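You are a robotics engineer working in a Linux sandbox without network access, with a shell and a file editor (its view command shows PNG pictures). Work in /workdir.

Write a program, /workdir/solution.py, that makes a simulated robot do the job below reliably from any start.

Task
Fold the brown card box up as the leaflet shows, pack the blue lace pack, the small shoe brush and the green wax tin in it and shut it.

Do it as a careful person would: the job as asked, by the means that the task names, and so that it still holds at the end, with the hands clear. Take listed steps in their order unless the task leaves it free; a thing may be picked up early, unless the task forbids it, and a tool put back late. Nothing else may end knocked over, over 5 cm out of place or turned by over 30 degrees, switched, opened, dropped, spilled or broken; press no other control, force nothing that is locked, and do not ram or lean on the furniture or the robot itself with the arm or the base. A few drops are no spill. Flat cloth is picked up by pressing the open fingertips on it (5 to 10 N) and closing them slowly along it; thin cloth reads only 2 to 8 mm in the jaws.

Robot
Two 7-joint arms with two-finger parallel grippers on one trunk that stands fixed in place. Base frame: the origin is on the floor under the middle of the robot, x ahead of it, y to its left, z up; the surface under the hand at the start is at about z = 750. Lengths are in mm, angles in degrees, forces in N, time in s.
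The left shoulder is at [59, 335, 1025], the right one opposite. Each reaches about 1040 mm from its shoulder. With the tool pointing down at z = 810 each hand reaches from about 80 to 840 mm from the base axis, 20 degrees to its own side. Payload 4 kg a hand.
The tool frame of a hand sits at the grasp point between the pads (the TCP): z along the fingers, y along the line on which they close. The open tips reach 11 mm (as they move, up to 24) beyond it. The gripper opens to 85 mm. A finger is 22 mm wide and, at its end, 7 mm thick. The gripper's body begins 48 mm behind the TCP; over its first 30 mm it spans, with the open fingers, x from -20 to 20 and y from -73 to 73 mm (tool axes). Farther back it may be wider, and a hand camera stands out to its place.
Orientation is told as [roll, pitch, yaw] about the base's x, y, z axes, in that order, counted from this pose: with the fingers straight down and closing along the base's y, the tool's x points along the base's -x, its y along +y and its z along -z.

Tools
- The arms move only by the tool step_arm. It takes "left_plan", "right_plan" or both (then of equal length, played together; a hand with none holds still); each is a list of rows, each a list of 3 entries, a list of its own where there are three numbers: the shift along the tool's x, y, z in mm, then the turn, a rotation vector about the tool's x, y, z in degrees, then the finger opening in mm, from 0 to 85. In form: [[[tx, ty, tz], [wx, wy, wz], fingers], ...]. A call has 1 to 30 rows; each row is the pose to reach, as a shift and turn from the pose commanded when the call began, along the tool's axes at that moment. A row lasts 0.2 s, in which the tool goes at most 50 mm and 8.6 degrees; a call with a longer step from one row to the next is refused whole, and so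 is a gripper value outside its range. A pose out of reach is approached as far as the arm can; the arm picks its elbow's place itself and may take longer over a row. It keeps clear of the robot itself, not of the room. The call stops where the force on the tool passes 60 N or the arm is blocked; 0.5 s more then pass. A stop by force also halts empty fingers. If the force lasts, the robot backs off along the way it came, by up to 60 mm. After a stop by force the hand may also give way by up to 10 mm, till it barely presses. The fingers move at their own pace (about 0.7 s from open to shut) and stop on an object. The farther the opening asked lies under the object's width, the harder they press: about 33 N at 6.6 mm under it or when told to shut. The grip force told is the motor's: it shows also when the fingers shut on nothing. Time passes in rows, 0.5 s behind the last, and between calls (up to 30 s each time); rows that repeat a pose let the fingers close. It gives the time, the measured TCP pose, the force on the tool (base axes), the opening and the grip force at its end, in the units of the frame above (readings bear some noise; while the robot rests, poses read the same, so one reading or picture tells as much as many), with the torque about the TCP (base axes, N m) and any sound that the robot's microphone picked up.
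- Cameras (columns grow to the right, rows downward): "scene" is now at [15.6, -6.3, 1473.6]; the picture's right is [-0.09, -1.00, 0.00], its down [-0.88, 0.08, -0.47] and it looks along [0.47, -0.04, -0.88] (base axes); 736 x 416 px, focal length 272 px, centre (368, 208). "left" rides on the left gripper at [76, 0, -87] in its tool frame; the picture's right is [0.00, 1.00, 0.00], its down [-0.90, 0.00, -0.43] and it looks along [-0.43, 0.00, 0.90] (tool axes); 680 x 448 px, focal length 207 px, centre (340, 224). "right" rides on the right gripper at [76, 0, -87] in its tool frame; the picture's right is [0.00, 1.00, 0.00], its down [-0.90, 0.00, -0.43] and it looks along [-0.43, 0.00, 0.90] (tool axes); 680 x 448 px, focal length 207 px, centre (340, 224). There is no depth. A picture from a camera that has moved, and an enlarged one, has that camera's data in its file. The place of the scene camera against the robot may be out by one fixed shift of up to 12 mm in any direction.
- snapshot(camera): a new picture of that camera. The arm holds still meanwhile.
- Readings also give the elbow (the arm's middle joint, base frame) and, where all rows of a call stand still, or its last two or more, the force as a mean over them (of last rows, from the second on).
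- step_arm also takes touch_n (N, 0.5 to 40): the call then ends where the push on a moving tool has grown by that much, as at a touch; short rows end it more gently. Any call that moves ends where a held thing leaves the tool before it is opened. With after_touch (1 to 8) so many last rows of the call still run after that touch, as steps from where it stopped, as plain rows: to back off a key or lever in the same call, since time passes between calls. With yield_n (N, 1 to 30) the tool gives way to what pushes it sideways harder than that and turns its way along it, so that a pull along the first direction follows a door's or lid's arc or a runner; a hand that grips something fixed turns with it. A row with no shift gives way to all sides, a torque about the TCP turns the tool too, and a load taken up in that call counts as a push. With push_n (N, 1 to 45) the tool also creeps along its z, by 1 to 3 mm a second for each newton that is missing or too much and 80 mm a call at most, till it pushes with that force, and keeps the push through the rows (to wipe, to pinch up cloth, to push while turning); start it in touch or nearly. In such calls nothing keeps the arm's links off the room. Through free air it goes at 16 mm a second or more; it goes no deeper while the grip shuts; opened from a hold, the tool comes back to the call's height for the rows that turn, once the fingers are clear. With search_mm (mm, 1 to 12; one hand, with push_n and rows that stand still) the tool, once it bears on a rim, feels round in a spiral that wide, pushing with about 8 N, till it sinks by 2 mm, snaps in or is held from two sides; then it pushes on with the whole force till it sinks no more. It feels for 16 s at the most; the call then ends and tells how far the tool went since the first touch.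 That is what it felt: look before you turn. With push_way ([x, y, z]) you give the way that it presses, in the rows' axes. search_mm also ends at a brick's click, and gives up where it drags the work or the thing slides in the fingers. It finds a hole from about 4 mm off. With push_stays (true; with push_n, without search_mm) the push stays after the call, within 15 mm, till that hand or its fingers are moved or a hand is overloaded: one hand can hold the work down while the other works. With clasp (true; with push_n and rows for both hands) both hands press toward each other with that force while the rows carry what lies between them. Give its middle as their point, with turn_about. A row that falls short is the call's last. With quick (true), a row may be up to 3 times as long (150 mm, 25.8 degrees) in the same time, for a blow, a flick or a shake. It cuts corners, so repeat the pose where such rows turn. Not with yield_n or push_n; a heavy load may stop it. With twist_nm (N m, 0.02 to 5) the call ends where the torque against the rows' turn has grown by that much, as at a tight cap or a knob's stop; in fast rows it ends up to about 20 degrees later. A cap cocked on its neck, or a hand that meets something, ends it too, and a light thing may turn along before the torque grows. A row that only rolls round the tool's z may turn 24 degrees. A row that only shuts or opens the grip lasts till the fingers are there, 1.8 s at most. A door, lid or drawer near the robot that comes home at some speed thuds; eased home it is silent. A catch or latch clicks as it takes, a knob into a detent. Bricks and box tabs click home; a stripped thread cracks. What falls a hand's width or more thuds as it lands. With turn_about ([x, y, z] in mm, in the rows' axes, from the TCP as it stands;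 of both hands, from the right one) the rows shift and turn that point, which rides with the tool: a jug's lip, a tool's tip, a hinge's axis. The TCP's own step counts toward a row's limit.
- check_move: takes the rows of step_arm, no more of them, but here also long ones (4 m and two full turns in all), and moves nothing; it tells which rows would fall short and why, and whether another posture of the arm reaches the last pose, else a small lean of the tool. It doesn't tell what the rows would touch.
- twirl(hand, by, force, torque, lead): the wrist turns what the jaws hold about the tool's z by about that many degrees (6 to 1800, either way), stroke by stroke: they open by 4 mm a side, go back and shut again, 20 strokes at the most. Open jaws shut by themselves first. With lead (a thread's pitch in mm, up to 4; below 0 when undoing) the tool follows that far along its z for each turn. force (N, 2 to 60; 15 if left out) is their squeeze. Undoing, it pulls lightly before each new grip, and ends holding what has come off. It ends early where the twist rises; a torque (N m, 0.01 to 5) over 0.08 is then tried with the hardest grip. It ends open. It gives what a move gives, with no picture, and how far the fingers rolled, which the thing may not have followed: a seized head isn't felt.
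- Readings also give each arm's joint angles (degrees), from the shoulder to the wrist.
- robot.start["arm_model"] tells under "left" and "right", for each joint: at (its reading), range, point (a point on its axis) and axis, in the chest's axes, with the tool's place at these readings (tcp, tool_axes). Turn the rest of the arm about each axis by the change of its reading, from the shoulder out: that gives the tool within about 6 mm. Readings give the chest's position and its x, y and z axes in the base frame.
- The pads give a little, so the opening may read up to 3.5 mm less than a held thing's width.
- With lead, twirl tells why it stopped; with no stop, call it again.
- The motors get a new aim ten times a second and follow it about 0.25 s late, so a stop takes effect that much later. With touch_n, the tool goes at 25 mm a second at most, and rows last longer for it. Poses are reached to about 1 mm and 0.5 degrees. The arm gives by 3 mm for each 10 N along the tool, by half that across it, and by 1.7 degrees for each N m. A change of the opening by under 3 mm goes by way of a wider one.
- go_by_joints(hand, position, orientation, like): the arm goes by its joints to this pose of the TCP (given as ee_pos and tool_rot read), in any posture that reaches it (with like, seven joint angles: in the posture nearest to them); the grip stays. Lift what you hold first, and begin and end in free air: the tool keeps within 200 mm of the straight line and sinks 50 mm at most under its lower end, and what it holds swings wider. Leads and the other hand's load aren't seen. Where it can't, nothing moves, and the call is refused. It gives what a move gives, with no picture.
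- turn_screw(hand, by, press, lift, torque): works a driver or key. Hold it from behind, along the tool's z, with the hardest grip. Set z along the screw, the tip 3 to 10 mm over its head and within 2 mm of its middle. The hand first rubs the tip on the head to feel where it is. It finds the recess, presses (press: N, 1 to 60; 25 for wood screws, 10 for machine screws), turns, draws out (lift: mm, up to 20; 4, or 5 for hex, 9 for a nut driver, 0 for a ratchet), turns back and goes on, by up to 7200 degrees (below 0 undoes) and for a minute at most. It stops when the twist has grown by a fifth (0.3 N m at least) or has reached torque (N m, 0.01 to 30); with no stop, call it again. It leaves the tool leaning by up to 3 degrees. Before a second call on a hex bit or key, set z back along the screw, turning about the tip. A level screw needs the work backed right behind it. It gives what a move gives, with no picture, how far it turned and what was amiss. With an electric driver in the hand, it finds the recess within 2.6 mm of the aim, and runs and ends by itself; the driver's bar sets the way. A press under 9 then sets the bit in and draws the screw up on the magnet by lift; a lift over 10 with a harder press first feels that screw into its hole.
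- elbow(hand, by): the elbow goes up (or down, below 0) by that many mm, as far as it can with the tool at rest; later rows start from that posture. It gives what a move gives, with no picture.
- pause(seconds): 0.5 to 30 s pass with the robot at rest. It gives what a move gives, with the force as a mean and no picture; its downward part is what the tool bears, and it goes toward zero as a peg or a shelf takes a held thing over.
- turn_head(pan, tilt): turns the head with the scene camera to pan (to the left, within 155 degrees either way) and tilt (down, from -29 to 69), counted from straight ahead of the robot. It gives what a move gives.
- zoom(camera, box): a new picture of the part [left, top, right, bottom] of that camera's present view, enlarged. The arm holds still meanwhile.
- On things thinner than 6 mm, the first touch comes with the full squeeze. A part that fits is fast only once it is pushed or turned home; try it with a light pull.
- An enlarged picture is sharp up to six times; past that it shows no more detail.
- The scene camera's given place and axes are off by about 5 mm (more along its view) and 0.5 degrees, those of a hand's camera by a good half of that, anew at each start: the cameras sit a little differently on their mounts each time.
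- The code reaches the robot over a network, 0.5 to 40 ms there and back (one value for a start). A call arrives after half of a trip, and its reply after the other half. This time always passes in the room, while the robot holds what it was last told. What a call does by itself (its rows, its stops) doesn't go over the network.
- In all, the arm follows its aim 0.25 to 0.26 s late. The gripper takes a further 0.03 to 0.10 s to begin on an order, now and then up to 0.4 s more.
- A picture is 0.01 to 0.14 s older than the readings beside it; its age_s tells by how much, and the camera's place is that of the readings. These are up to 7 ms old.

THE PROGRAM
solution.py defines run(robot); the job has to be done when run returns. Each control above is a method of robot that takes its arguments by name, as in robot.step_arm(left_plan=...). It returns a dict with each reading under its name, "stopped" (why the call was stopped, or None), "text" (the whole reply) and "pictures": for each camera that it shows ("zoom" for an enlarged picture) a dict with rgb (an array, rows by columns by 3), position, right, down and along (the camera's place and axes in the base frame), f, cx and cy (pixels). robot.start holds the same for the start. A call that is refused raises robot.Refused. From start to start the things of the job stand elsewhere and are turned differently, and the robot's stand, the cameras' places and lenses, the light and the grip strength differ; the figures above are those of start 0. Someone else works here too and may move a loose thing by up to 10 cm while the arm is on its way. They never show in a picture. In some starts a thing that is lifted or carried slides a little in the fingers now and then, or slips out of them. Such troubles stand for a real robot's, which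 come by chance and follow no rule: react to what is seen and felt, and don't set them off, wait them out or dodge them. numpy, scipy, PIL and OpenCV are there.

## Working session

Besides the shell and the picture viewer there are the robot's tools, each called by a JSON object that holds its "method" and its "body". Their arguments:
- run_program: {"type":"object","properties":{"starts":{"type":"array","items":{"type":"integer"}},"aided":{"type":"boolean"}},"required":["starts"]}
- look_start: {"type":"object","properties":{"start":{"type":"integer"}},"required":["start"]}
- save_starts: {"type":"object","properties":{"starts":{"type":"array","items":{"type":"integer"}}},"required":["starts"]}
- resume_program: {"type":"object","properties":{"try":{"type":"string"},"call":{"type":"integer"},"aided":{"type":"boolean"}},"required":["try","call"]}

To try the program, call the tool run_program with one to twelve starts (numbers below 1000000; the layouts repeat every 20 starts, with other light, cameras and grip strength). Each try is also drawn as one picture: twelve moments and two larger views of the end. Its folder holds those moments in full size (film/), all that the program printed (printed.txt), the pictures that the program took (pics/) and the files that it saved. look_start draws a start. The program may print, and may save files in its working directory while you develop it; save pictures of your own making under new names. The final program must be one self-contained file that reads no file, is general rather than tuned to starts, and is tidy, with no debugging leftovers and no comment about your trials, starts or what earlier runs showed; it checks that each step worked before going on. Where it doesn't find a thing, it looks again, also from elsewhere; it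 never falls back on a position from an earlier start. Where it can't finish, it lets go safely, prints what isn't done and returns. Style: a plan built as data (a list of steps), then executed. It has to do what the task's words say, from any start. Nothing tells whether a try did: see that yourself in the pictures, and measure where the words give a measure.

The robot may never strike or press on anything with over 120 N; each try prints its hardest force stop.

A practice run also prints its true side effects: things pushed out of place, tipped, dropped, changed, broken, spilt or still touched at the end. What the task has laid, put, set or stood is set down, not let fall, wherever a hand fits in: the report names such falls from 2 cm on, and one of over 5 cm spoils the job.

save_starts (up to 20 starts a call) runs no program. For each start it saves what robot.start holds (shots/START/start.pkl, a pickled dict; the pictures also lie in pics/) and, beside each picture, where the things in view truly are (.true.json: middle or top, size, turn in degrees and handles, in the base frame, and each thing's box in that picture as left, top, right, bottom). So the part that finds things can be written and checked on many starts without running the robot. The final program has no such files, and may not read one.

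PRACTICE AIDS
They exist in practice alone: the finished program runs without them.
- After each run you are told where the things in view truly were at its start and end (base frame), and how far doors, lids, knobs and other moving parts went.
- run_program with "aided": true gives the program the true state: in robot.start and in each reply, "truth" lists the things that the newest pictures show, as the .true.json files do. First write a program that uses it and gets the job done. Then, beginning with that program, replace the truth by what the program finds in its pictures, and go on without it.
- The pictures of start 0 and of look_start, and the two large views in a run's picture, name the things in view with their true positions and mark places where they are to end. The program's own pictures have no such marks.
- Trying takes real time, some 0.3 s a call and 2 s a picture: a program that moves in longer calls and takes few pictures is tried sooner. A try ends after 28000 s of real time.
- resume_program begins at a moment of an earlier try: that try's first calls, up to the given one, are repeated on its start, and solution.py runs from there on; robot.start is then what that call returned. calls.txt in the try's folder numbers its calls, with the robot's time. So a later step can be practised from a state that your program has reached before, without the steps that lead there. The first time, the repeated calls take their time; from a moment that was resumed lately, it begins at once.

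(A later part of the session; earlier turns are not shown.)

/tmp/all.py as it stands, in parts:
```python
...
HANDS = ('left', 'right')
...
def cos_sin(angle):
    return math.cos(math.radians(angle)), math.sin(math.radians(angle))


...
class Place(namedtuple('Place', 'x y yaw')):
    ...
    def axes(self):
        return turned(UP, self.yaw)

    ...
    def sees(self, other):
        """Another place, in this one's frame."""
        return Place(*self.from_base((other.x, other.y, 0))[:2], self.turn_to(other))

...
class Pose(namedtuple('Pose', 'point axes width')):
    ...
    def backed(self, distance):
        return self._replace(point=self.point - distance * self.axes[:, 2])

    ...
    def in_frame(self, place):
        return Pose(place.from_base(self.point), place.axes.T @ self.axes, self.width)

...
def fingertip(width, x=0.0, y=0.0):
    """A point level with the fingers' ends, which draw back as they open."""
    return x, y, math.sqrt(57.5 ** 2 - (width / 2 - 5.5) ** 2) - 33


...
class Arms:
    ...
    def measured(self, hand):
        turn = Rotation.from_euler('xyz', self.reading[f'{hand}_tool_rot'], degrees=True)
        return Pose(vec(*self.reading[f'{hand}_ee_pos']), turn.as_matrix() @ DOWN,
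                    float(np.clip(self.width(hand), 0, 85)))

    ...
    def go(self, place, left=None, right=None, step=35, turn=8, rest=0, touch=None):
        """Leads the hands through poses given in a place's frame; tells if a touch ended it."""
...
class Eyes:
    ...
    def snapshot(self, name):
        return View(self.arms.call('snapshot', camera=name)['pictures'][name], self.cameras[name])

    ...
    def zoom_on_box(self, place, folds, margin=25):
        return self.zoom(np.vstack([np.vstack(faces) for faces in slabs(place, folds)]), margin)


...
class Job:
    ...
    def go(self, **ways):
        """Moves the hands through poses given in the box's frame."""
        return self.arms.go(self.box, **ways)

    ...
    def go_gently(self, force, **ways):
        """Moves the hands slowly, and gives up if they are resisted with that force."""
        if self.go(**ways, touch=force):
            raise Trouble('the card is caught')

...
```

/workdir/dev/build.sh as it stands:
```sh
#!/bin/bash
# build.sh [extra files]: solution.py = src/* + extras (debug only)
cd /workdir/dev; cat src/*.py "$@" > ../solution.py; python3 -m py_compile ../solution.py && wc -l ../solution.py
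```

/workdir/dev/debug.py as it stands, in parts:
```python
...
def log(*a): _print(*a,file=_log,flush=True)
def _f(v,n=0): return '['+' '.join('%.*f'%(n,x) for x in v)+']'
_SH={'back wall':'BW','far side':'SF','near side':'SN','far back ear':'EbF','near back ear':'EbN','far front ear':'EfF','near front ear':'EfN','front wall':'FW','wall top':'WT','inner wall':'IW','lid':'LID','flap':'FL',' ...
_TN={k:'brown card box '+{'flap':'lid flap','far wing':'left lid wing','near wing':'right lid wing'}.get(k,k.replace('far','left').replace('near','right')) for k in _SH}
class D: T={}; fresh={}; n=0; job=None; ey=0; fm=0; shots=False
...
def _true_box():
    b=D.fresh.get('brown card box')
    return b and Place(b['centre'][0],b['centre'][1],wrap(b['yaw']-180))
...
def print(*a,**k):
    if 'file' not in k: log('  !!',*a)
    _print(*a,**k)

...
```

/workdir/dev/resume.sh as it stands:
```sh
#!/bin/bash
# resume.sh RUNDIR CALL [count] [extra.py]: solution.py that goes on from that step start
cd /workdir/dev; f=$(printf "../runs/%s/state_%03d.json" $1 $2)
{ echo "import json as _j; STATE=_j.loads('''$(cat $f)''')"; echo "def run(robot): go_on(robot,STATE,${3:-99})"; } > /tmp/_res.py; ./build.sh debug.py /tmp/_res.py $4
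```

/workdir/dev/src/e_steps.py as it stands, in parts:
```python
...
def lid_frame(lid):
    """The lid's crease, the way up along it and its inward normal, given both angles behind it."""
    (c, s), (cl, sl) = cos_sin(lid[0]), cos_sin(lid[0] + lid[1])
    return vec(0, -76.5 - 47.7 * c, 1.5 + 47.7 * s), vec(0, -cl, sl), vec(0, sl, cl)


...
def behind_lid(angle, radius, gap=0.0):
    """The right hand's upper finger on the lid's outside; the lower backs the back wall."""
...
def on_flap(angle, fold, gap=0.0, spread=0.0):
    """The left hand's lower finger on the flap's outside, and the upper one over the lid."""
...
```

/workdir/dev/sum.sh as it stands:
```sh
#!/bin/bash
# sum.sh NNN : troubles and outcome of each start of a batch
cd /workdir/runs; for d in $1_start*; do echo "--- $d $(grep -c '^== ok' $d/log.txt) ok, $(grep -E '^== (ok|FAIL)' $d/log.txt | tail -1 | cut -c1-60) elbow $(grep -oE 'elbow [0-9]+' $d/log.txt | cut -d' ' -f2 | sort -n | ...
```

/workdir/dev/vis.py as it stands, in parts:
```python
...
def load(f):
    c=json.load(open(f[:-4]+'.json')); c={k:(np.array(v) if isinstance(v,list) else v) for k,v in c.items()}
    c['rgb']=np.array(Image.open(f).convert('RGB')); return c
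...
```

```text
truly, at the end (base frame, mm): brown card box middle [435.0, 216.0, 751.0], turned -180.0 degrees; blue lace pack middle [411.0, 236.0, 762.0], turned 0.0 degrees; brown card box inside top [435.0, 215.0, 753.0], turned -180.0 degrees; small shoe brush middle [411.0, 173.0, 763.0], turned 1.0 degrees; green wax tin middle [477.0, 208.0, 763.0], turned 117.0 degrees; brown card box lid flap middle [435.0, 227.0, 923.0], turned to -9.9 degrees (shut 90.0, open 0.0); brown card box lid middle [435.0, 171.0, 852.0], turned to 58.1 degrees (shut 90.0, open 0.0); brown card box right lid wing middle [352.0, 187.0, 842.0], turned to 89.3 degrees (shut 90.0, open 0.0); brown card box left lid wing middle [517.0, 187.0, 842.0], turned to 88.1 degrees (shut 90.0, open 0.0); brown card box wall top middle [434.0, 290.0, 800.0], turned to 88.6 degrees (shut 90.0, open 0.0); brown card box inner wall middle [434.0, 286.0, 776.0], turned to 90.5 degrees (shut 90.0, open 0.0); brown card box front wall middle [434.0, 293.0, 776.0], turned to 89.4 degrees (shut 90.0, open 0.0); brown card box right side middle [348.0, 216.0, 776.0], turned to 89.2 degrees (shut 90.0, open 0.0); brown card box left side middle [521.0, 216.0, 776.0], turned to 89.2 degrees (shut 90.0, open 0.0); brown card box back wall middle [435.0, 132.0, 774.0], turned to 72.1 degrees (shut 90.0, open 0.0); brown card box right back ear middle [375.0, 143.0, 776.0], turned to 90.4 degrees (shut 90.0, open 0.0)
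truly, parts that move: brown card box left back ear turns from 90 (shut) to 0 (open) degrees: 0 at the start, -27.9 to 153.7 on the way, 89.1 at the end; brown card box back wall turns from 90 (shut) to 0 (open) degrees: -0 at the start, -1 to 90.5 on the way, 72.1 at the end; brown card box left lid wing turns from 90 (shut) to 0 (open) degrees: 0 at the start, 0 to 172 on the way, 88.1 at the end; brown card box lid turns from 90 (shut) to 0 (open) degrees: 0 at the start, -0.3 to 92.3 on the way, 58.1 at the end; brown card box left side turns from 90 (shut) to 0 (open) degrees: 0 at the start, 0 to 146.8 on the way, 89.2 at the end; brown card box inner wall turns from 90 (shut) to 0 (open) degrees: 0 at the start, 0 to 108.2 on the way, 90.5 at the end; brown card box wall top turns from 90 (shut) to 0 (open) degrees: -0 at the start, -0 to 96.5 on the way, 88.6 at the end; brown card box right back ear turns from 90 (shut) to 0 (open) degrees: 0 at the start, -54.2 to 150.7 on the way, 90.4 at the end
Trying to pack the green wax tin: the green wax tin met something on the way into the box.
Trying to pack the green wax tin: not in place in the box: green wax tin.
Trying to shut the lid: the lid stands open.
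Trying to shut the lid: the card is caught.
Trying to shut the lid: the lid stands open.
Trying to shut the lid: the card is caught.
Trying to shut the lid: the lid stands open.
Trying to shut the lid: the lid stands open.
Not done: shut the lid.

start 169: the program ran to its end; ended at 491 s after 271 calls; force stops 0; side effects: none; picture: runs/039_start169/film.png
truly, at the start (base frame, mm): brown card box middle [470.0, -149.0, 751.0], turned 154.0 degrees; blue lace pack middle [423.0, 227.0, 759.0], turned 5.0 degrees; brown card box inside top [469.0, -151.0, 753.0], turned 154.0 degrees; small shoe brush middle [503.0, 166.0, 760.0], turned -179.0 degrees; green wax tin middle [631.0, 212.0, 760.0], turned 164.0 degrees; brown card box left back ear middle [525.0, -287.0, 751.0], turned to 0.0 degrees (shut 90.0, open 0.0); brown card box back wall middle [426.0, -240.0, 751.0], turned to 0.0 degrees (shut 90.0, open 0.0); brown card box left side middle [569.0, -197.0, 751.0], turned to 0.0 degrees (shut 90.0, open 0.0); brown card box left lid wing middle [473.0, -372.0, 751.0], turned to 0.0 degrees (shut 90.0, open 0.0); brown card box lid middle [384.0, -326.0, 751.0], turned to 0.0 degrees (shut 90.0, open 0.0); brown card box right back ear middle [327.0, -191.0, 751.0], turned to 0.0 degrees (shut 90.0, open 0.0); brown card box front wall middle [514.0, -58.0, 751.0], turned to -0.0 degrees (shut 90.0, open 0.0); brown card box left front ear middle [614.0, -105.0, 751.0], turned to -0.0 degrees (shut 90.0, open 0.0); brown card box right side middle [370.0, -101.0, 751.0], turned to -0.0 degrees (shut 90.0, open 0.0); brown card box inner wall middle [538.0, -10.0, 751.0], turned to 0.0 degrees (shut 90.0, open 0.0); brown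 card box wall top middle [526.0, -34.0, 751.0], turned to 0.0 degrees (shut 90.0, open 0.0)
truly, at the end (base frame, mm): brown card box middle [433.0, -65.0, 751.0], turned -180.0 degrees; small shoe brush middle [408.0, -100.0, 763.0], turned -179.0 degrees; green wax tin middle [479.0, -65.0, 763.0], turned 164.0 degrees; brown card box wall top middle [433.0, 8.0, 800.0], turned to 84.4 degrees (shut 90.0, open 0.0); brown card box lid flap middle [433.0, 0.0, 782.0], turned to 87.7 degrees (shut 90.0, open 0.0); brown card box front wall middle [433.0, 12.0, 776.0], turned to 89.4 degrees (shut 90.0, open 0.0); brown card box inner wall middle [433.0, 5.0, 777.0], turned to 94.7 degrees (shut 90.0, open 0.0); brown card box lid middle [433.0, -72.0, 801.0], turned to 91.8 degrees (shut 90.0, open 0.0); brown card box left lid wing middle [514.0, -69.0, 782.0], turned to 94.2 degrees (shut 90.0, open 0.0); brown card box right lid wing middle [353.0, -69.0, 782.0], turned to 94.3 degrees (shut 90.0, open 0.0); brown card box left side middle [520.0, -65.0, 776.0], turned to 89.1 degrees (shut 90.0, open 0.0); brown card box right side middle [347.0, -65.0, 776.0], turned to 89.7 degrees (shut 90.0, open 0.0); brown card box back wall middle [433.0, -143.0, 776.0], turned to 87.3 degrees (shut 90.0, open 0.0); brown card box left back ear middle [493.0, -139.0, 776.0], turned to 89.4 degrees (shut 90.0, open 0.0); brown card box right back ear middle [374.0, -139.0, 776.0], turned to 89.4 degrees (shut 90.0, open 0.0); leaflet middle [784.0, -123.0, 883.0], turned -79.0 degrees
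truly, parts that move: brown card box left back ear turns from 90 (shut) to 0 (open) degrees: 0 at the start, -27.9 to 151.4 on the way, 89.4 at the end; brown card box back wall turns from 90 (shut) to 0 (open) degrees: 0 at the start, -0.9 to 90.5 on the way, 87.3 at the end; brown card box left side turns from 90 (shut) to 0 (open) degrees: 0 at the start, 0 to 146.8 on the way, 89.1 at the end; brown card box left lid wing turns from 90 (shut) to 0 (open) degrees: 0 at the start, 0 to 172 on the way, 94.2 at the end; brown card box lid turns from 90 (shut) to 0 (open) degrees: 0 at the start, -0.4 to 91.8 on the way, 91.8 at the end; brown card box right back ear turns from 90 (shut) to 0 (open) degrees: 0 at the start, -63.6 to 154.6 on the way, 89.4 at the end; brown card box front wall turns from 90 (shut) to 0 (open) degrees: -0 at the start, -0 to 90.8 on the way, 89.4 at the end; brown card box left front ear turns from 90 (shut) to 0 (open) degrees: -0 at the start, -28 to 157.9 on the way, 89.6 at the end
The box is folded, packed and shut.

start 171: the program ran to its end; ended at 579 s after 310 calls; force stops 0; side effects: none; picture: runs/039_start171/film.png
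truly, at the start (base frame, mm): brown card box middle [367.0, -48.0, 751.0], turned 170.0 degrees; blue lace pack middle [336.0, 278.0, 759.0], turned -133.0 degrees; brown card box inside top [367.0, -50.0, 753.0], turned 170.0 degrees; small shoe brush middle [441.0, 290.0, 760.0], turned 68.0 degrees; green wax tin middle [547.0, 185.0, 760.0], turned -114.0 degrees; brown card box left side middle [476.0, -67.0, 751.0], turned to 0.0 degrees (shut 90.0, open 0.0); brown card box left front ear middle [494.0, 34.0, 751.0], turned to -0.0 degrees (shut 90.0, open 0.0); brown card box front wall middle [385.0, 51.0, 751.0], turned to -0.0 degrees (shut 90.0, open 0.0); brown card box left back ear middle [459.0, -166.0, 751.0], turned to 0.0 degrees (shut 90.0, open 0.0); brown card box wall top middle [389.0, 78.0, 751.0], turned to -0.0 degrees (shut 90.0, open 0.0); brown card box inner wall middle [394.0, 105.0, 751.0], turned to 0.0 degrees (shut 90.0, open 0.0); brown card box back wall middle [350.0, -147.0, 751.0], turned to -0.0 degrees (shut 90.0, open 0.0); leaflet middle [675.0, -150.0, 883.0], turned -91.0 degrees; brown card box right side middle [258.0, -29.0, 751.0], turned to 0.0 degrees (shut 90.0, open 0.0); brown card box right front ear middle [276.0, 72.0, 751.0], turned to -0.0 degrees (shut 90.0, open 0.0); brown card box left lid wing middle [432.0, -262.0, 751.0], turned to 0.0 degrees (shut 90.0, open 0.0)
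truly, at the end (base frame, mm): brown card box middle [428.0, -61.0, 751.0], turned -179.0 degrees; blue lace pack middle [403.0, -38.0, 762.0], turned -179.0 degrees; brown card box inside top [428.0, -63.0, 753.0], turned -179.0 degrees; small shoe brush middle [402.0, -93.0, 763.0], turned -2.0 degrees; green wax tin middle [472.0, -60.0, 763.0], turned -114.0 degrees; brown card box wall top middle [427.0, 12.0, 800.0], turned to 87.5 degrees (shut 90.0, open 0.0); brown card box front wall middle [427.0, 16.0, 776.0], turned to 89.4 degrees (shut 90.0, open 0.0); brown card box inner wall middle [427.0, 9.0, 776.0], turned to 91.6 degrees (shut 90.0, open 0.0); brown card box lid flap middle [429.0, -123.0, 945.0], turned to 0.3 degrees (shut 90.0, open 0.0); brown card box left side middle [515.0, -60.0, 776.0], turned to 89.3 degrees (shut 90.0, open 0.0); brown card box right side middle [341.0, -63.0, 776.0], turned to 89.4 degrees (shut 90.0, open 0.0); brown card box left lid wing middle [512.0, -129.0, 856.0], turned to 85.8 degrees (shut 90.0, open 0.0); brown card box right lid wing middle [346.0, -131.0, 856.0], turned to 85.9 degrees (shut 90.0, open 0.0); brown card box lid middle [429.0, -148.0, 858.0], turned to 54.8 degrees (shut 90.0, open 0.0); brown card box left back ear middle [489.0, -135.0, 776.0], turned to 86.5 degrees (shut 90.0, open 0.0); brown card box right back ear middle [369.0, -137.0, 776.0], turned to 86.6 degrees (shut 90.0, open 0.0)
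truly, parts that move: brown card box left side turns from 90 (shut) to 0 (open) degrees: 0 at the start, 0 to 150.3 on the way, 89.3 at the end; brown card box left front ear turns from 90 (shut) to 0 (open) degrees: -0 at the start, -41.4 to 157.2 on the way, 89.6 at the end; brown card box front wall turns from 90 (shut) to 0 (open) degrees: -0 at the start, -0 to 90.8 on the way, 89.4 at the end; brown card box left back ear turns from 90 (shut) to 0 (open) degrees: 0 at the start, -42.8 to 154.1 on the way, 86.5 at the end; brown card box wall top turns from 90 (shut) to 0 (open) degrees: -0 at the start, -0 to 95.8 on the way, 87.5 at the end; brown card box inner wall turns from 90 (shut) to 0 (open) degrees: 0 at the start, 0 to 108.6 on the way, 91.6 at the end; brown card box back wall turns from 90 (shut) to 0 (open) degrees: -0 at the start, -0.9 to 90.5 on the way, 51 at the end; brown card box right side turns from 90 (shut) to 0 (open) degrees: 0 at the start, 0 to 156.2 on the way, 89.4 at the end
Trying to shut the lid: the lid stands open.
Trying to shut the lid: the card is caught.
Trying to shut the lid: the lid stands open.
Trying to shut the lid: the card is caught.
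Trying to shut the lid: the lid stands open.
Trying to shut the lid: the card is caught.
Trying to shut the lid: the lid stands open.
Not done: shut the lid.

start 172: the program ran to its end; ended at 509 s after 286 calls; force stops 0; side effects: none; picture: runs/039_start172/film.png
truly, at the start (base frame, mm): brown card box middle [523.0, -67.0, 751.0], turned -172.0 degrees; blue lace pack middle [353.0, 296.0, 759.0], turned 119.0 degrees; brown card box inside top [523.0, -69.0, 753.0], turned -172.0 degrees; small shoe brush middle [410.0, 142.0, 760.0], turned -7.0 degrees; green wax tin middle [518.0, 276.0, 760.0], turned 62.0 degrees; brown card box back wall middle [537.0, -167.0, 751.0], turned to -0.0 degrees (shut 90.0, open 0.0); brown card box right back ear middle [428.0, -183.0, 751.0], turned to 0.0 degrees (shut 90.0, open 0.0); brown card box lid middle [551.0, -261.0, 751.0], turned to 0.0 degrees (shut 90.0, open 0.0); brown card box left back ear middle [647.0, -150.0, 751.0], turned to 0.0 degrees (shut 90.0, open 0.0); brown card box right side middle [413.0, -83.0, 751.0], turned to 0.0 degrees (shut 90.0, open 0.0); brown card box left side middle [632.0, -51.0, 751.0], turned to 0.0 degrees (shut 90.0, open 0.0); brown card box right lid wing middle [453.0, -279.0, 751.0], turned to 0.0 degrees (shut 90.0, open 0.0); leaflet middle [767.0, -98.0, 883.0], turned -82.0 degrees; brown card box left lid wing middle [651.0, -250.0, 751.0], turned to 0.0 degrees (shut 90.0, open 0.0); brown card box front wall middle [508.0, 33.0, 751.0], turned to -0.0 degrees (shut 90.0, open 0.0); brown card box lid flap middle [565.0, -351.0, 751.0], turned to 0.0 degrees (shut 90.0, open 0.0)
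truly, at the end (base frame, mm): brown card box middle [432.0, -73.0, 751.0], turned -180.0 degrees; blue lace pack middle [409.0, -49.0, 762.0], turned 179.0 degrees; small shoe brush middle [407.0, -106.0, 763.0], turned 0.0 degrees; green wax tin middle [476.0, -73.0, 763.0], turned 62.0 degrees; brown card box wall top middle [432.0, 0.0, 800.0], turned to 86.4 degrees (shut 90.0, open 0.0); brown card box front wall middle [432.0, 4.0, 776.0], turned to 89.4 degrees (shut 90.0, open 0.0); brown card box lid flap middle [432.0, -7.0, 780.0], turned to 89.0 degrees (shut 90.0, open 0.0); brown card box inner wall middle [432.0, -3.0, 776.0], turned to 92.7 degrees (shut 90.0, open 0.0); brown card box right front ear middle [375.0, 0.0, 775.0], turned to 89.6 degrees (shut 90.0, open 0.0); brown card box lid middle [432.0, -79.0, 800.0], turned to 90.9 degrees (shut 90.0, open 0.0); brown card box right lid wing middle [351.0, -76.0, 781.0], turned to 94.7 degrees (shut 90.0, open 0.0); brown card box right side middle [345.0, -73.0, 776.0], turned to 90.1 degrees (shut 90.0, open 0.0); brown card box left side middle [519.0, -73.0, 776.0], turned to 89.1 degrees (shut 90.0, open 0.0); brown card box back wall middle [432.0, -150.0, 776.0], turned to 88.9 degrees (shut 90.0, open 0.0); brown card box left back ear middle [492.0, -146.0, 776.0], turned to 89.5 degrees (shut 90.0, open 0.0); brown card box right back ear middle [373.0, -147.0, 775.0], turned to 89.5 degrees (shut 90.0, open 0.0)
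truly, parts that move: brown card box back wall turns from 90 (shut) to 0 (open) degrees: -0 at the start, -0.8 to 90.5 on the way, 88.9 at the end; brown card box right back ear turns from 90 (shut) to 0 (open) degrees: 0 at the start, -70.1 to 153.4 on the way, 89.5 at the end; brown card box lid turns from 90 (shut) to 0 (open) degrees: 0 at the start, -0.3 to 90.9 on the way, 90.9 at the end; brown card box left back ear turns from 90 (shut) to 0 (open) degrees: 0 at the start, -30.2 to 151.9 on the way, 89.5 at the end; brown card box right side turns from 90 (shut) to 0 (open) degrees: 0 at the start, 0 to 158.2 on the way, 90.1 at the end; brown card box left side turns from 90 (shut) to 0 (open) degrees: 0 at the start, 0 to 147.4 on the way, 89.1 at the end; brown card box right lid wing turns from 90 (shut) to 0 (open) degrees: 0 at the start, -0.3 to 172 on the way, 94.7 at the end; brown card box left lid wing turns from 90 (shut) to 0 (open) degrees: 0 at the start, -0.2 to 172 on the way, 95.3 at the end
Trying to pack the green wax tin: the green wax tin is not between the fingers.
Trying to pack the green wax tin: not in place in the box: green wax tin.
The box is folded, packed and shut.

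start 173: the program ran to its end; ended at 535 s after 290 calls; force stops 0; side effects: none; picture: runs/039_start173/film.png
truly, at the start (base frame, mm): brown card box middle [457.0, -134.0, 751.0], turned 134.0 degrees; blue lace pack middle [392.0, 86.0, 759.0], turned -172.0 degrees; brown card box inside top [455.0, -135.0, 753.0], turned 134.0 degrees; small shoe brush middle [427.0, 232.0, 760.0], turned -120.0 degrees; green wax tin middle [520.0, 91.0, 760.0], turned -97.0 degrees; brown card box back wall middle [385.0, -205.0, 751.0], turned to 0.0 degrees (shut 90.0, open 0.0); brown card box left back ear middle [462.0, -283.0, 751.0], turned to 0.0 degrees (shut 90.0, open 0.0); brown card box left side middle [534.0, -213.0, 751.0], turned to 0.0 degrees (shut 90.0, open 0.0); brown card box right back ear middle [308.0, -125.0, 751.0], turned to 0.0 degrees (shut 90.0, open 0.0); brown card box right side middle [379.0, -55.0, 751.0], turned to -0.0 degrees (shut 90.0, open 0.0); brown card box right front ear middle [452.0, 17.0, 751.0], turned to -0.0 degrees (shut 90.0, open 0.0); brown card box lid middle [316.0, -271.0, 751.0], turned to 0.0 degrees (shut 90.0, open 0.0); brown card box front wall middle [529.0, -64.0, 751.0], turned to -0.0 degrees (shut 90.0, open 0.0); brown card box left lid wing middle [385.0, -345.0, 751.0], turned to 0.0 degrees (shut 90.0, open 0.0); brown card box right lid wing middle [244.0, -202.0, 751.0], turned to 0.0 degrees (shut 90.0, open 0.0); brown card box wall top middle [548.0, -44.0, 751.0], turned to 0.0 degrees (shut 90.0, open 0.0)
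truly, at the end (base frame, mm): brown card box middle [431.0, -74.0, 751.0], turned -179.0 degrees; blue lace pack middle [405.0, -48.0, 762.0], turned -179.0 degrees; brown card box inside top [431.0, -75.0, 753.0], turned -179.0 degrees; small shoe brush middle [409.0, -110.0, 763.0], turned -179.0 degrees; green wax tin middle [473.0, -75.0, 763.0], turned -96.0 degrees; brown card box wall top middle [429.0, 0.0, 800.0], turned to 82.2 degrees (shut 90.0, open 0.0); brown card box lid flap middle [429.0, -9.0, 783.0], turned to 88.0 degrees (shut 90.0, open 0.0); brown card box front wall middle [429.0, 3.0, 776.0], turned to 89.4 degrees (shut 90.0, open 0.0); brown card box inner wall middle [429.0, -4.0, 777.0], turned to 96.9 degrees (shut 90.0, open 0.0); brown card box right front ear middle [371.0, -2.0, 776.0], turned to 89.6 degrees (shut 90.0, open 0.0); brown card box lid middle [431.0, -81.0, 801.0], turned to 91.4 degrees (shut 90.0, open 0.0); brown card box left lid wing middle [511.0, -76.0, 783.0], turned to 94.4 degrees (shut 90.0, open 0.0); brown card box right lid wing middle [350.0, -79.0, 783.0], turned to 95.2 degrees (shut 90.0, open 0.0); brown card box left side middle [517.0, -72.0, 776.0], turned to 89.1 degrees (shut 90.0, open 0.0); brown card box right side middle [344.0, -76.0, 776.0], turned to 89.1 degrees (shut 90.0, open 0.0); brown card box back wall middle [432.0, -151.0, 776.0], turned to 87.3 degrees (shut 90.0, open 0.0)
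truly, parts that move: brown card box back wall turns from 90 (shut) to 0 (open) degrees: 0 at the start, -0.8 to 90.5 on the way, 87.3 at the end; brown card box left back ear turns from 90 (shut) to 0 (open) degrees: 0 at the start, -42.3 to 148.4 on the way, 89.4 at the end; brown card box left side turns from 90 (shut) to 0 (open) degrees: 0 at the start, 0 to 150.2 on the way, 89.1 at the end; brown card box right back ear turns from 90 (shut) to 0 (open) degrees: 0 at the start, -40.1 to 150.4 on the way, 89.4 at the end; brown card box right side turns from 90 (shut) to 0 (open) degrees: -0 at the start, -0 to 149.7 on the way, 89.1 at the end; brown card box right front ear turns from 90 (shut) to 0 (open) degrees: -0 at the start, -40.2 to 158.1 on the way, 89.6 at the end; brown card box lid turns from 90 (shut) to 0 (open) degrees: 0 at the start, -0.3 to 91.4 on the way, 91.4 at the end; brown card box front wall turns from 90 (shut) to 0 (open) degrees: -0 at the start, -0 to 90.8 on the way, 89.4 at the end
Trying to fold the near wing in: the near wing stands at only 86 degrees.
The box is folded, packed and shut.

start 174: the program ran to its end; ended at 527 s after 285 calls; force stops 0; side effects: none; picture: runs/039_start174/film.png
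truly, at the start (base frame, mm): brown card box middle [423.0, -54.0, 751.0], turned -166.0 degrees; blue lace pack middle [461.0, 252.0, 759.0], turned 20.0 degrees; brown card box inside top [423.0, -56.0, 753.0], turned -166.0 degrees; small shoe brush middle [485.0, 340.0, 760.0], turned 137.0 degrees; green wax tin middle [588.0, 132.0, 760.0], turned 80.0 degrees; brown card box back wall middle [448.0, -152.0, 751.0], turned to -0.0 degrees (shut 90.0, open 0.0); brown card box left side middle [530.0, -27.0, 751.0], turned to 0.0 degrees (shut 90.0, open 0.0); brown card box left back ear middle [555.0, -124.0, 751.0], turned to 0.0 degrees (shut 90.0, open 0.0); brown card box front wall middle [398.0, 43.0, 751.0], turned to -0.0 degrees (shut 90.0, open 0.0); brown card box right side middle [316.0, -82.0, 751.0], turned to 0.0 degrees (shut 90.0, open 0.0); brown card box left front ear middle [504.0, 72.0, 751.0], turned to -0.0 degrees (shut 90.0, open 0.0); brown card box wall top middle [391.0, 70.0, 751.0], turned to -0.0 degrees (shut 90.0, open 0.0); brown card box right back ear middle [341.0, -179.0, 751.0], turned to 0.0 degrees (shut 90.0, open 0.0); brown card box lid middle [471.0, -245.0, 751.0], turned to 0.0 degrees (shut 90.0, open 0.0); brown card box inner wall middle [384.0, 96.0, 751.0], turned to 0.0 degrees (shut 90.0, open 0.0); brown card box right front ear middle [290.0, 17.0, 751.0], turned to -0.0 degrees (shut 90.0, open 0.0)
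truly, at the end (base frame, mm): brown card box middle [431.0, -67.0, 751.0], turned -179.0 degrees; blue lace pack middle [403.0, -44.0, 762.0], turned 0.0 degrees; brown card box inside top [431.0, -68.0, 753.0], turned -179.0 degrees; small shoe brush middle [403.0, -101.0, 763.0], turned -179.0 degrees; green wax tin middle [472.0, -66.0, 763.0], turned 82.0 degrees; brown card box wall top middle [430.0, 7.0, 800.0], turned to 84.7 degrees (shut 90.0, open 0.0); brown card box front wall middle [430.0, 10.0, 776.0], turned to 89.4 degrees (shut 90.0, open 0.0); brown card box lid flap middle [430.0, -2.0, 782.0], turned to 87.6 degrees (shut 90.0, open 0.0); brown card box inner wall middle [430.0, 3.0, 776.0], turned to 94.4 degrees (shut 90.0, open 0.0); brown card box lid middle [431.0, -74.0, 800.0], turned to 91.9 degrees (shut 90.0, open 0.0); brown card box left lid wing middle [512.0, -69.0, 782.0], turned to 94.2 degrees (shut 90.0, open 0.0); brown card box right lid wing middle [351.0, -72.0, 782.0], turned to 94.1 degrees (shut 90.0, open 0.0); brown card box left side middle [518.0, -65.0, 776.0], turned to 89.1 degrees (shut 90.0, open 0.0); brown card box right side middle [345.0, -68.0, 776.0], turned to 89.8 degrees (shut 90.0, open 0.0); brown card box back wall middle [432.0, -144.0, 776.0], turned to 87.3 degrees (shut 90.0, open 0.0); brown card box left back ear middle [492.0, -139.0, 776.0], turned to 89.4 degrees (shut 90.0, open 0.0)
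truly, parts that move: brown card box back wall turns from 90 (shut) to 0 (open) degrees: -0 at the start, -0.9 to 90.5 on the way, 87.3 at the end; brown card box left side turns from 90 (shut) to 0 (open) degrees: 0 at the start, 0 to 147.2 on the way, 89.1 at the end; brown card box left back ear turns from 90 (shut) to 0 (open) degrees: 0 at the start, -29.8 to 150.3 on the way, 89.4 at the end; brown card box front wall turns from 90 (shut) to 0 (open) degrees: -0 at the start, -0 to 90.8 on the way, 89.4 at the end; brown card box right side turns from 90 (shut) to 0 (open) degrees: 0 at the start, 0 to 154.9 on the way, 89.8 at the end; brown card box left front ear turns from 90 (shut) to 0 (open) degrees: -0 at the start, -29.8 to 154.2 on the way, 89.6 at the end; brown card box wall top turns from 90 (shut) to 0 (open) degrees: -0 at the start, -0 to 96.5 on the way, 84.7 at the end; brown card box right back ear turns from 90 (shut) to 0 (open) degrees: 0 at the start, -59.2 to 153.3 on the way, 89.4 at the end
Trying to pack the blue lace pack: the fingers met something on the way down to the blue lace pack.
Trying to pack the blue lace pack: not in place in the box: blue lace pack.
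The box is folded, packed and shut.

start 187: the program ran to its end; ended at 536 s after 292 calls; force stops 0; side effects: none; picture: runs/039_start187/film.png
truly, at the start (base frame, mm): brown card box middle [373.0, -41.0, 751.0], turned -172.0 degrees; blue lace pack middle [424.0, 238.0, 759.0], turned 87.0 degrees; brown card box inside top [374.0, -42.0, 753.0], turned -172.0 degrees; small shoe brush middle [587.0, 202.0, 760.0], turned 87.0 degrees; green wax tin middle [629.0, 86.0, 760.0], turned -162.0 degrees; brown card box left back ear middle [496.0, -125.0, 751.0], turned to 0.0 degrees (shut 90.0, open 0.0); brown card box left side middle [483.0, -26.0, 751.0], turned to 0.0 degrees (shut 90.0, open 0.0); brown card box back wall middle [387.0, -141.0, 751.0], turned to -0.0 degrees (shut 90.0, open 0.0); brown card box left lid wing middle [499.0, -225.0, 751.0], turned to 0.0 degrees (shut 90.0, open 0.0); brown card box lid middle [399.0, -235.0, 751.0], turned to -0.0 degrees (shut 90.0, open 0.0); brown card box left front ear middle [469.0, 75.0, 751.0], turned to -0.0 degrees (shut 90.0, open 0.0); brown card box front wall middle [360.0, 59.0, 751.0], turned to -0.0 degrees (shut 90.0, open 0.0); brown card box right back ear middle [277.0, -155.0, 751.0], turned to 0.0 degrees (shut 90.0, open 0.0); brown card box right side middle [264.0, -55.0, 751.0], turned to 0.0 degrees (shut 90.0, open 0.0); brown card box wall top middle [356.0, 86.0, 751.0], turned to -0.0 degrees (shut 90.0, open 0.0); leaflet middle [712.0, -223.0, 883.0], turned -103.0 degrees
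truly, at the end (base frame, mm): brown card box middle [432.0, -65.0, 751.0], turned -180.0 degrees; small shoe brush middle [405.0, -99.0, 763.0], turned 0.0 degrees; green wax tin middle [473.0, -62.0, 763.0], turned -165.0 degrees; brown card box wall top middle [432.0, 8.0, 800.0], turned to 86.8 degrees (shut 90.0, open 0.0); brown card box lid flap middle [432.0, 0.0, 782.0], turned to 87.7 degrees (shut 90.0, open 0.0); brown card box front wall middle [432.0, 12.0, 776.0], turned to 89.4 degrees (shut 90.0, open 0.0); brown card box inner wall middle [432.0, 4.0, 776.0], turned to 92.3 degrees (shut 90.0, open 0.0); brown card box lid middle [432.0, -72.0, 801.0], turned to 91.7 degrees (shut 90.0, open 0.0); brown card box left lid wing middle [513.0, -69.0, 782.0], turned to 94.1 degrees (shut 90.0, open 0.0); brown card box right lid wing middle [351.0, -70.0, 782.0], turned to 92.4 degrees (shut 90.0, open 0.0); brown card box left side middle [519.0, -65.0, 776.0], turned to 89.1 degrees (shut 90.0, open 0.0); brown card box right side middle [345.0, -66.0, 776.0], turned to 89.9 degrees (shut 90.0, open 0.0); brown card box back wall middle [432.0, -143.0, 776.0], turned to 87.3 degrees (shut 90.0, open 0.0); brown card box right back ear middle [373.0, -139.0, 775.0], turned to 89.4 degrees (shut 90.0, open 0.0); leaflet middle [714.0, -225.0, 883.0], turned -102.0 degrees; brass lace tip middle [348.0, -685.0, 753.0], turned -90.0 degrees
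truly, parts that move: brown card box left back ear turns from 90 (shut) to 0 (open) degrees: 0 at the start, -27.9 to 149.4 on the way, 89.4 at the end; brown card box left side turns from 90 (shut) to 0 (open) degrees: 0 at the start, 0 to 146.7 on the way, 89.1 at the end; brown card box back wall turns from 90 (shut) to 0 (open) degrees: -0 at the start, -0 to 90.5 on the way, 87.3 at the end; brown card box left lid wing turns from 90 (shut) to 0 (open) degrees: 0 at the start, -0.1 to 172 on the way, 94.1 at the end; brown card box lid turns from 90 (shut) to 0 (open) degrees: -0 at the start, -0.4 to 91.7 on the way, 91.7 at the end; brown card box left front ear turns from 90 (shut) to 0 (open) degrees: -0 at the start, -27.9 to 153.2 on the way, 89.6 at the end; brown card box front wall turns from 90 (shut) to 0 (open) degrees: -0 at the start, -0 to 90.8 on the way, 89.4 at the end; brown card box right back ear turns from 90 (shut) to 0 (open) degrees: 0 at the start, -61.4 to 156.5 on the way, 89.4 at the end
Trying to pack the green wax tin: the green wax tin is not between the fingers.
Trying to pack the green wax tin: not in place in the box: green wax tin.
The box is folded, packed and shut.
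```

```bash
cd /workdir/dev; ./sum.sh 039 | grep -v "^ *1 *!! Trying to shut"; for n in 168 171; do grep -A34 "== shut" ../runs/039_start$n/log.txt | cut -c1-150; done
```

```text
--- 039_start161 17 ok, == ok: shut the lid t=483 elbow 330 force 15 L [29 21 23 112 elbow 366 force 25
--- 039_start162 17 ok, == ok: shut the lid t=485 elbow 328 force 13 L [32 21 25 113 elbow 364 force 24
--- 039_start163 17 ok, == ok: shut the lid t=492 elbow 324 force 12 L [32 21 27 113 elbow 384 force 26
--- 039_start165 17 ok, == ok: shut the lid t=480 elbow 323 force 16 L [32 21 25 112 elbow 388 force 25
--- 039_start166 8 ok, == FAILED: raise the back wall t=348 elbow 273 force 13 L [3 elbow 374 force 29
      2   !! Trying to raise the back wall: the back wall stands at only 17 degrees.
      1   !! Trying to raise the back wall: the back wall stands at only 18 degrees.
      1   !! Trying to raise the back wall: the back wall stands at only 19 degrees.
      1   !! Not done: raise the back wall; fold the far wing in; fold the near wing in; fold the flap in; pack the blue lace pack; pack t
--- 039_start168 16 ok, == FAILED: shut the lid t=611 elbow 322 force 21 L [20 23 40 elbow 419 force 25
      1      stopped: stopped in row 7 (left hand): the held thing left the tool; the commanded pose is now the measured one
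      1   !! Trying to pack the green wax tin: the green wax tin met something on the way into the box.
      1   !! Trying to pack the green wax tin: not in place in the box: green wax tin.
      2      stopped: stopped in row 3 (left hand): the held thing left the tool; the commanded pose is now the measured one
      1      stopped: stopped in row 2 (right hand): the held thing left the tool; the commanded pose is now the measured one
      2   !! Trying to shut the lid: the lid stands open.
      1   !! Not done: shut the lid.
--- 039_start169 17 ok, == ok: shut the lid t=491 elbow 323 force 11 L [32 21 25 112 elbow 361 force 29
--- 039_start171 16 ok, == FAILED: shut the lid t=579 elbow 326 force 28 L [28 20 21 elbow 405 force 28
      1   !! Not done: shut the lid.
--- 039_start172 17 ok, == ok: shut the lid t=509 elbow 321 force 11 L [31 21 24 112 elbow 430 force 26
      1   !! Trying to pack the green wax tin: the green wax tin is not between the fingers.
      1   !! Trying to pack the green wax tin: not in place in the box: green wax tin.
--- 039_start173 17 ok, == ok: shut the lid t=534 elbow 322 force 11 L [35 21 27 113 elbow 366 force 24
      1   !! Trying to fold the near wing in: the near wing stands at only 86 degrees.
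--- 039_start174 17 ok, == ok: shut the lid t=526 elbow 322 force 10 L [32 21 25 113 elbow 366 force 25
      1   !! Trying to pack the blue lace pack: the fingers met something on the way down to the blue lace pack.
      1   !! Trying to pack the blue lace pack: not in place in the box: blue lace pack.
--- 039_start187 17 ok, == ok: shut the lid t=536 elbow 303 force 7 L [35 22 29 112  elbow 386 force 28
      1      stopped: stopped in row 7 (left hand): the held thing left the tool; the commanded pose is now the measured one
      1      stopped: stopped in row 1 (left hand): the held thing left the tool; the commanded pose is now the measured one
      1   !! Trying to pack the green wax tin: the green wax tin is not between the fingers.
      1   !! Trying to pack the green wax tin: not in place in the box: green wax tin.
== shut the lid #270
   #271 park t=481 L[1 239 170] F[0 1 0] w0.0 R[-0 -289 245] F[0 -0 -0] w0.0 e283 
  @272 look a1.00 0.3s box[430 -82 1] err[1.2 0.2 -0.5] | 
   #273 take_stance t=483 L[-0 150 170] F[0 -0 -1] w0.0 e284 [21 20 8 112 -44 49 16]
   #274 bring_lid_over t=485 R[-2 -238 61] F[1 0 1] w54.1 e284 
   #275 bring_lid_over t=486 L[1 68 62] F[1 -0 0] w0.0 e294 
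   #276 bring_lid_over t=488 L[-1 68 54] F[1 -0 9] w0.0 e297 
   #277 bring_lid_over t=491 R[1 -29 135] F[1 -1 -0] w54.1 e300 
   #278 bring_lid_over t=492 R[1 -70 67] F[0 -2 1] w54.6 e300 
   #279 go_gently t=494 R[1 -58 56] F[0 -2 0] w54.6 e298 
   #280 bring_lid_over t=495 L[-2 121 138] F[-0 0 -1] w0.0 e322 
   #281 tuck_flap t=496 L[-3 50 155] F[0 -1 0] w42.0 e268 
   #282 go_gently t=500 L[-2 32 101] F[0 1 0] w43.8 R[2 -57 51] F[-0 -3 4] w54.6 e251 
     stopped: stopped in row 3 (left hand): the held thing left the tool; the commanded pose is now the measured one
   #283 go_gently t=502 L[-0 41 86] F[-0 1 -0] w38.3 R[1 -56 47] F[1 -2 1] w54.8 e258 
     stopped: stopped in row 3 (left hand): the held thing left the tool; the commanded pose is now the measured one
   #284 go_gently t=503 L[1 47 70] F[0 0 0] w25.8 R[0 -55 40] F[-0 -2 2] w54.1 e257 
   #285 go_gently t=504 L[0 48 66] F[1 0 1] w25.6 R[-0 -55 39] F[-1 -1 1] w54.1 e256 
   #286 tuck_flap t=506 L[-1 67 69] F[-0 -1 1] w44.5 e120 
   #287 go_gently t=507 L[1 70 45] F[0 0 2] w44.5 R[1 -54 32] F[-1 0 1] w53.8 e117 
   #289 press_lid t=514 R[-0 -107 105] F[-0 0 0] w53.8 e117 
   #290 press_lid t=517 L[-0 70 105] F[-1 -0 0] w44.1 e138 
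   #291 park t=518 L[-0 149 170] F[-0 0 -0] w0.0 R[-0 -290 245] F[0 0 -0] w0.0 e248 
  @293 look a0.97 0.6s box[431 -75 0] err[1.0 0.3 -0.3] | LID=51/51 FL=22/-1
  !! Trying to shut the lid: the lid stands open.
  @294 look a0.96 0.3s box[431 -75 0] err[1.0 0.4 -0.4] | FL=21/-1
   #295 bring_lid_over t=525 R[-2 -85 148] F[-0 0 -1] w53.6 e248 
   #296 bring_lid_over t=526 L[-0 71 66] F[0 0 -0] w0.0 e219 
   #297 bring_lid_over t=528 L[-0 67 53] F[-2 3 13] w0.0 e214 
   #298 bring_lid_over t=531 R[2 -33 134] F[-1 -6 7] w54.8 e218 
   #299 bring_lid_over t=533 R[3 -76 68] F[-1 -12 16] w54.3 e216 
     stopped: stopped in row 2 (right hand): the force on the tool changed by as much as was asked; the commanded pose now l
   #300 go_gently t=534 R[3 -76 67] F[1 -1 1] w54.8 e217 
  !! Trying to shut the lid: the card is caught.
   #301 let_go t=536 R[2 -89 75] F[1 -1 0] w65.1 e217 
== shut the lid #250
   #251 park t=473 L[-1 236 171] F[-1 -0 0] w0.0 R[-0 -290 244] F[-0 0 -0] w0.0 e264 
  @252 look a1.00 0.3s box[426 -65 0] err[0.3 -1.9 -0.3] | 
   #253 take_stance t=474 L[0 150 170] F[-0 -0 -0] w0.0 e282 [22 20 12 113 -44 52 19]
   #254 bring_lid_over t=476 R[-0 -233 68] F[-0 -1 0] w53.9 e282 
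   #255 bring_lid_over t=478 L[-0 67 63] F[0 -1 -1] w0.0 e296 
   #256 bring_lid_over t=479 L[1 69 53] F[-0 -0 9] w0.0 e300 
   #257 bring_lid_over t=482 R[1 -32 132] F[1 -0 1] w54.6 e300 
   #258 bring_lid_over t=484 R[1 -72 65] F[-0 -1 2] w54.6 e300 
   #259 go_gently t=485 R[0 -60 54] F[-1 -1 3] w54.6 e300 
   #260 bring_lid_over t=487 L[-0 120 136] F[-1 -0 0] w0.0 e326 
   #261 tuck_flap t=488 L[2 54 156] F[0 0 -0] w41.2 e274 
   #262 go_gently t=491 L[2 38 103] F[-2 6 2] w43.5 R[1 -60 51] F[-1 -4 4] w55.1 e263 
   #263 go_gently t=494 L[2 56 65] F[0 8 2] w27.9 R[3 -61 41] F[-0 -8 3] w55.1 e266 
   #264 tuck_flap t=495 L[0 70 69] F[-1 -0 0] w44.4 e133 
   #265 go_gently t=497 L[-0 72 45] F[-0 1 1] w43.9 R[1 -55 33] F[-0 0 1] w53.9 e128 
   #267 press_lid t=503 R[-0 -110 105] F[-0 -0 -1] w53.9 e128 
   #268 press_lid t=506 L[1 73 104] F[1 0 -0] w43.7 e146 
   #269 park t=508 L[1 152 171] F[-0 0 1] w0.0 R[-0 -294 244] F[0 0 -0] w0.0 e255 
  @271 look a1.00 0.5s box[426 -64 1] err[0.2 -1.5 0.5] | LID=59/53 FL=21/-1
  !! Trying to shut the lid: the lid stands open.
   #272 bring_lid_over t=514 R[-1 -77 148] F[-0 -1 0] w54.3 e257 
   #273 bring_lid_over t=515 L[-2 70 64] F[0 0 -0] w0.0 e225 
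   #274 bring_lid_over t=517 L[0 67 53] F[-4 1 10] w0.0 e217 
   #275 bring_lid_over t=520 R[1 -33 136] F[-1 -10 11] w55.6 e218 
   #276 bring_lid_over t=522 R[1 -71 74] F[1 -11 25] w57.2 e218 
     stopped: stopped in row 3 (right hand): the force on the tool changed by as much as was asked; the commanded pose now l
   #277 go_gently t=523 R[1 -70 73] F[-1 -2 1] w67.6 e220 
  !! Trying to shut the lid: the card is caught.
   #278 let_go t=525 R[2 -82 81] F[1 -0 0] w78.3 e220 
   #279 let_go t=526 R[1 -129 159] F[-1 -0 -0] w78.3 e222 
   #280 let_go t=528 L[2 80 63] F[0 -1 -1] w9.8 e230 
   #281 let_go t=529 L[2 119 151] F[1 0 0] w9.8 e266 
   #282 park t=530 L[1 149 169] F[0 -0 -0] w0.3 R[-1 -290 245] F[-1 -0 0] w0.4 e258 
  @284 look a0.99 0.6s box[427 -62 1] err[-0.1 -2.2 -0.9] | LID=56/55 FL=74/-1 WN=96/91
```

```bash
cd /workdir/runs; for d in 039_start*; do echo ${d: -3} $(grep -A16 "== shut" $d/log.txt | grep -E "look|go_gently|tuck_flap" | sed -n '1p;3,6p' | sed -E 's/ +#[0-9]+ (go_gently|tuck_flap) t=[0-9]+//; s/e[0-9]+ *$//; s/look a[0-9.]+ [0-9.]+s box\[[^]]*\]//' | tr '\n' '|' | cut -c1-260); done; for n in 168 171 161; do python3 - <<E
import json,glob
s=[json.load(open(f)) for f in sorted(glob.glob('039_start$n/state_*.json'))][-1]
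print({k:round(v) for k,v in s['folds'].items() if k in('flap','lid','back wall','far wing','near wing')})
r=json.load(open('039_start$n/look_%03d.json'%(s['n']+2))); print({k:round(v) for k,v in r['true'].items() if k in('flap','lid','back wall','far wing','near wing')})
E
done; ls 039_start171/film
```

```text
161 @248 err[1.0 -1.4 0.4] | | L[0 55 152] F[-0 -0 0] w41.3 | L[0 33 100] F[1 2 2] w41.8 R[-0 -54 51] F[-1 -2 3] w54.4 | L[1 48 65] F[-0 -1 1] w28.9 R[0 -52 42] F[-0 0 0] w54.2 | L[2 68 68] F[1 -0 2] w44.8 |
162 @248 err[0.7 0.1 0.0] | | L[-0 51 152] F[-1 1 0] w41.0 | L[0 33 99] F[-1 3 1] w41.4 R[1 -57 48] F[-1 -3 2] w54.0 | L[-0 48 65] F[0 0 0] w28.5 R[0 -53 39] F[-0 0 1] w54.0 | L[0 68 68] F[0 -0 2] w44.3 |
163 @250 err[0.2 -1.4 0.4] | | @257 err[0.3 -2.6 -0.4] | | R[-2 -59 50] F[1 -1 2] w54.3 |
165 @252 err[0.4 -0.4 0.2] | | L[2 53 152] F[-0 1 1] w41.9 | L[2 32 98] F[0 4 -0] w42.3 R[1 -57 49] F[-0 -3 2] w54.1 | L[2 48 63] F[0 1 1] w27.5 R[1 -54 39] F[1 -0 1] w53.4 | L[2 68 67] F[-0 0 1] w44.3 |
166
168 @272 err[1.2 0.2 -0.5] | | L[-3 50 155] F[0 -1 0] w42.0 | L[-2 32 101] F[0 1 0] w43.8 R[2 -57 51] F[-0 -3 4] w54.6 | L[-0 41 86] F[-0 1 -0] w38.3 R[1 -56 47] F[1 -2 1] w54.8 | L[1 47 70] F[0 0 0] w25.8 R[0 -55 40] F[-0 -2 2] w54.1 |
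169 @252 err[-0.4 -0.6 0.1] | | L[-1 52 154] F[-0 -1 0] w41.0 | L[-0 31 101] F[-1 3 1] w41.4 R[0 -58 51] F[0 -3 1] w54.0 | L[-1 47 67] F[-0 0 2] w27.3 R[-0 -55 40] F[-0 -0 -0] w53.6 | L[2 68 70] F[-0 -2 1] w44.2 |
171 @252 err[0.3 -1.9 -0.3] | | L[2 54 156] F[0 0 -0] w41.2 | L[2 38 103] F[-2 6 2] w43.5 R[1 -60 51] F[-1 -4 4] w55.1 | L[2 56 65] F[0 8 2] w27.9 R[3 -61 41] F[-0 -8 3] w55.1 | L[0 70 69] F[-1 -0 0] w44.4 |
172 @267 err[0.0 -0.5 -0.2] | | L[-0 53 152] F[0 1 1] w41.2 | L[0 35 99] F[1 3 0] w41.8 R[1 -58 48] F[0 -3 3] w53.9 | L[-0 48 65] F[-1 1 0] w28.2 R[1 -55 38] F[1 -1 4] w54.5 | L[-0 69 68] F[-0 -1 -0] w43.8 |
173 @271 err[1.3 -0.3 0.4] | WT=87/82 IW=93/97| L[-2 53 153] F[0 0 -1] w41.5 | L[-1 33 102] F[1 3 1] w42.0 R[2 -58 50] F[1 -2 3] w54.0 | L[-0 46 66] F[-1 -0 2] w28.7 R[1 -55 40] F[1 -0 -0] w53.9 | L[-0 67 70] F[0 0 2] w44.4 |
174 @266 err[1.0 -0.8 -0.3] | | L[-0 52 154] F[1 0 1] w41.3 | L[1 33 101] F[0 2 1] w41.5 R[0 -57 50] F[1 -2 1] w54.6 | L[1 48 67] F[1 1 1] w27.2 R[-0 -55 40] F[0 0 0] w54.6 | L[0 68 70] F[1 -0 2] w44.4 |
187 @273 err[1.4 -1.1 0.0] | | L[-1 52 156] F[-0 1 -0] w41.9 | L[-1 34 102] F[0 3 1] w42.4 R[-2 -57 50] F[0 -2 2] w54.9 | L[-1 49 68] F[-0 -1 0] w27.1 R[-1 -54 40] F[-0 0 -0] w54.2 | L[-1 69 71] F[0 -1 2] w44.3 |
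{'back wall': 36, 'lid': 3, 'flap': 51, 'far wing': 94, 'near wing': 98}
{'lid': 2, 'flap': 53, 'far wing': 94, 'near wing': 95}
{'back wall': 38, 'lid': 3, 'flap': 51, 'far wing': 94, 'near wing': 96}
{'lid': 2, 'flap': 54, 'far wing': 95, 'near wing': 95}
{'back wall': 36, 'lid': 3, 'flap': 52, 'far wing': 94, 'near wing': 96}
{'lid': 2, 'flap': 53, 'far wing': 95, 'near wing': 93}
00_0s.png
01_24s.png
02_52s.png
03_84s.png
04_109s.png
05_144s.png
06_184s.png
07_243s.png
08_306s.png
09_400s.png
10_495s.png
11_579s.png
```

```bash
cd /workdir/dev; cat > /tmp/x.py <<'E'
def _tr(job,tag):
    T={}
    job.eyes.zoom_on_box(job.box,job.folds); T.update(D.fresh)
    for c in HANDS: job.eyes.snapshot(c); T.update(D.fresh)
    D.fresh=T; t=_true_box(); A={**job.folds,**{k:T[v]['now'] for k,v in _TN.items() if v in T}}
    hinge,up,inward=lid_frame((A['back wall'],A['lid'])); edge=hinge+143.1*up; c,s=cos_sin(A['flap']); d=c*up+s*inward; nrm=s*up-c*inward
    p=job.arms.measured('left').in_frame(t or job.box); lo,hi=[p.point+p.axes@fingertip(p.width,y=k*p.width/2) for k in(-1,1)]
    log(tag,' '.join('%s=%.1f'%(_SH[k],A[k]) for k in('back wall','lid','flap')),'box',t and _f(job.box.sees(t),1),'edge',_f(edge[1:]),'tip',_f((edge+39*d)[1:]),'lower r %.1f gap %.1f'%((lo-edge)@d,(lo-edge)@nrm-1.5),'upper gap %.1f'%(-(hi-edge)@inward-1.5))
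def tuck_flap(job, start):
    ready = on_flap(start, job.folds['flap'] - 5, gap=12, spread=7)
    job.go(left=[ready.backed(30), ready]); _tr(job,'ready')
    angles = np.linspace(start, max(start, 152), 8)
    folds = np.linspace(job.folds['flap'], 122, 8)
    for k in range(0,8,2):
        job.go_gently(12, left=[on_flap(angle, fold, spread=7) for angle, fold in zip(angles[k:k+2], folds[k:k+2])],
                  right=[behind_lid(angle, 42) for angle in angles[k:k+2]]); _tr(job,'%.0f/%.0f'%(angles[k+1],folds[k+1]))
    for angle in (156,160,163,166,169):
        hit=job.go(left=on_flap(angle,122),right=behind_lid(angle,42),touch=12)
        _tr(job,str(angle))
    raise SystemExit
E
./resume.sh 039_start161 246 1 /tmp/x.py || ls ../runs/039_start161/state*
```

```text
1917 ../solution.py
```

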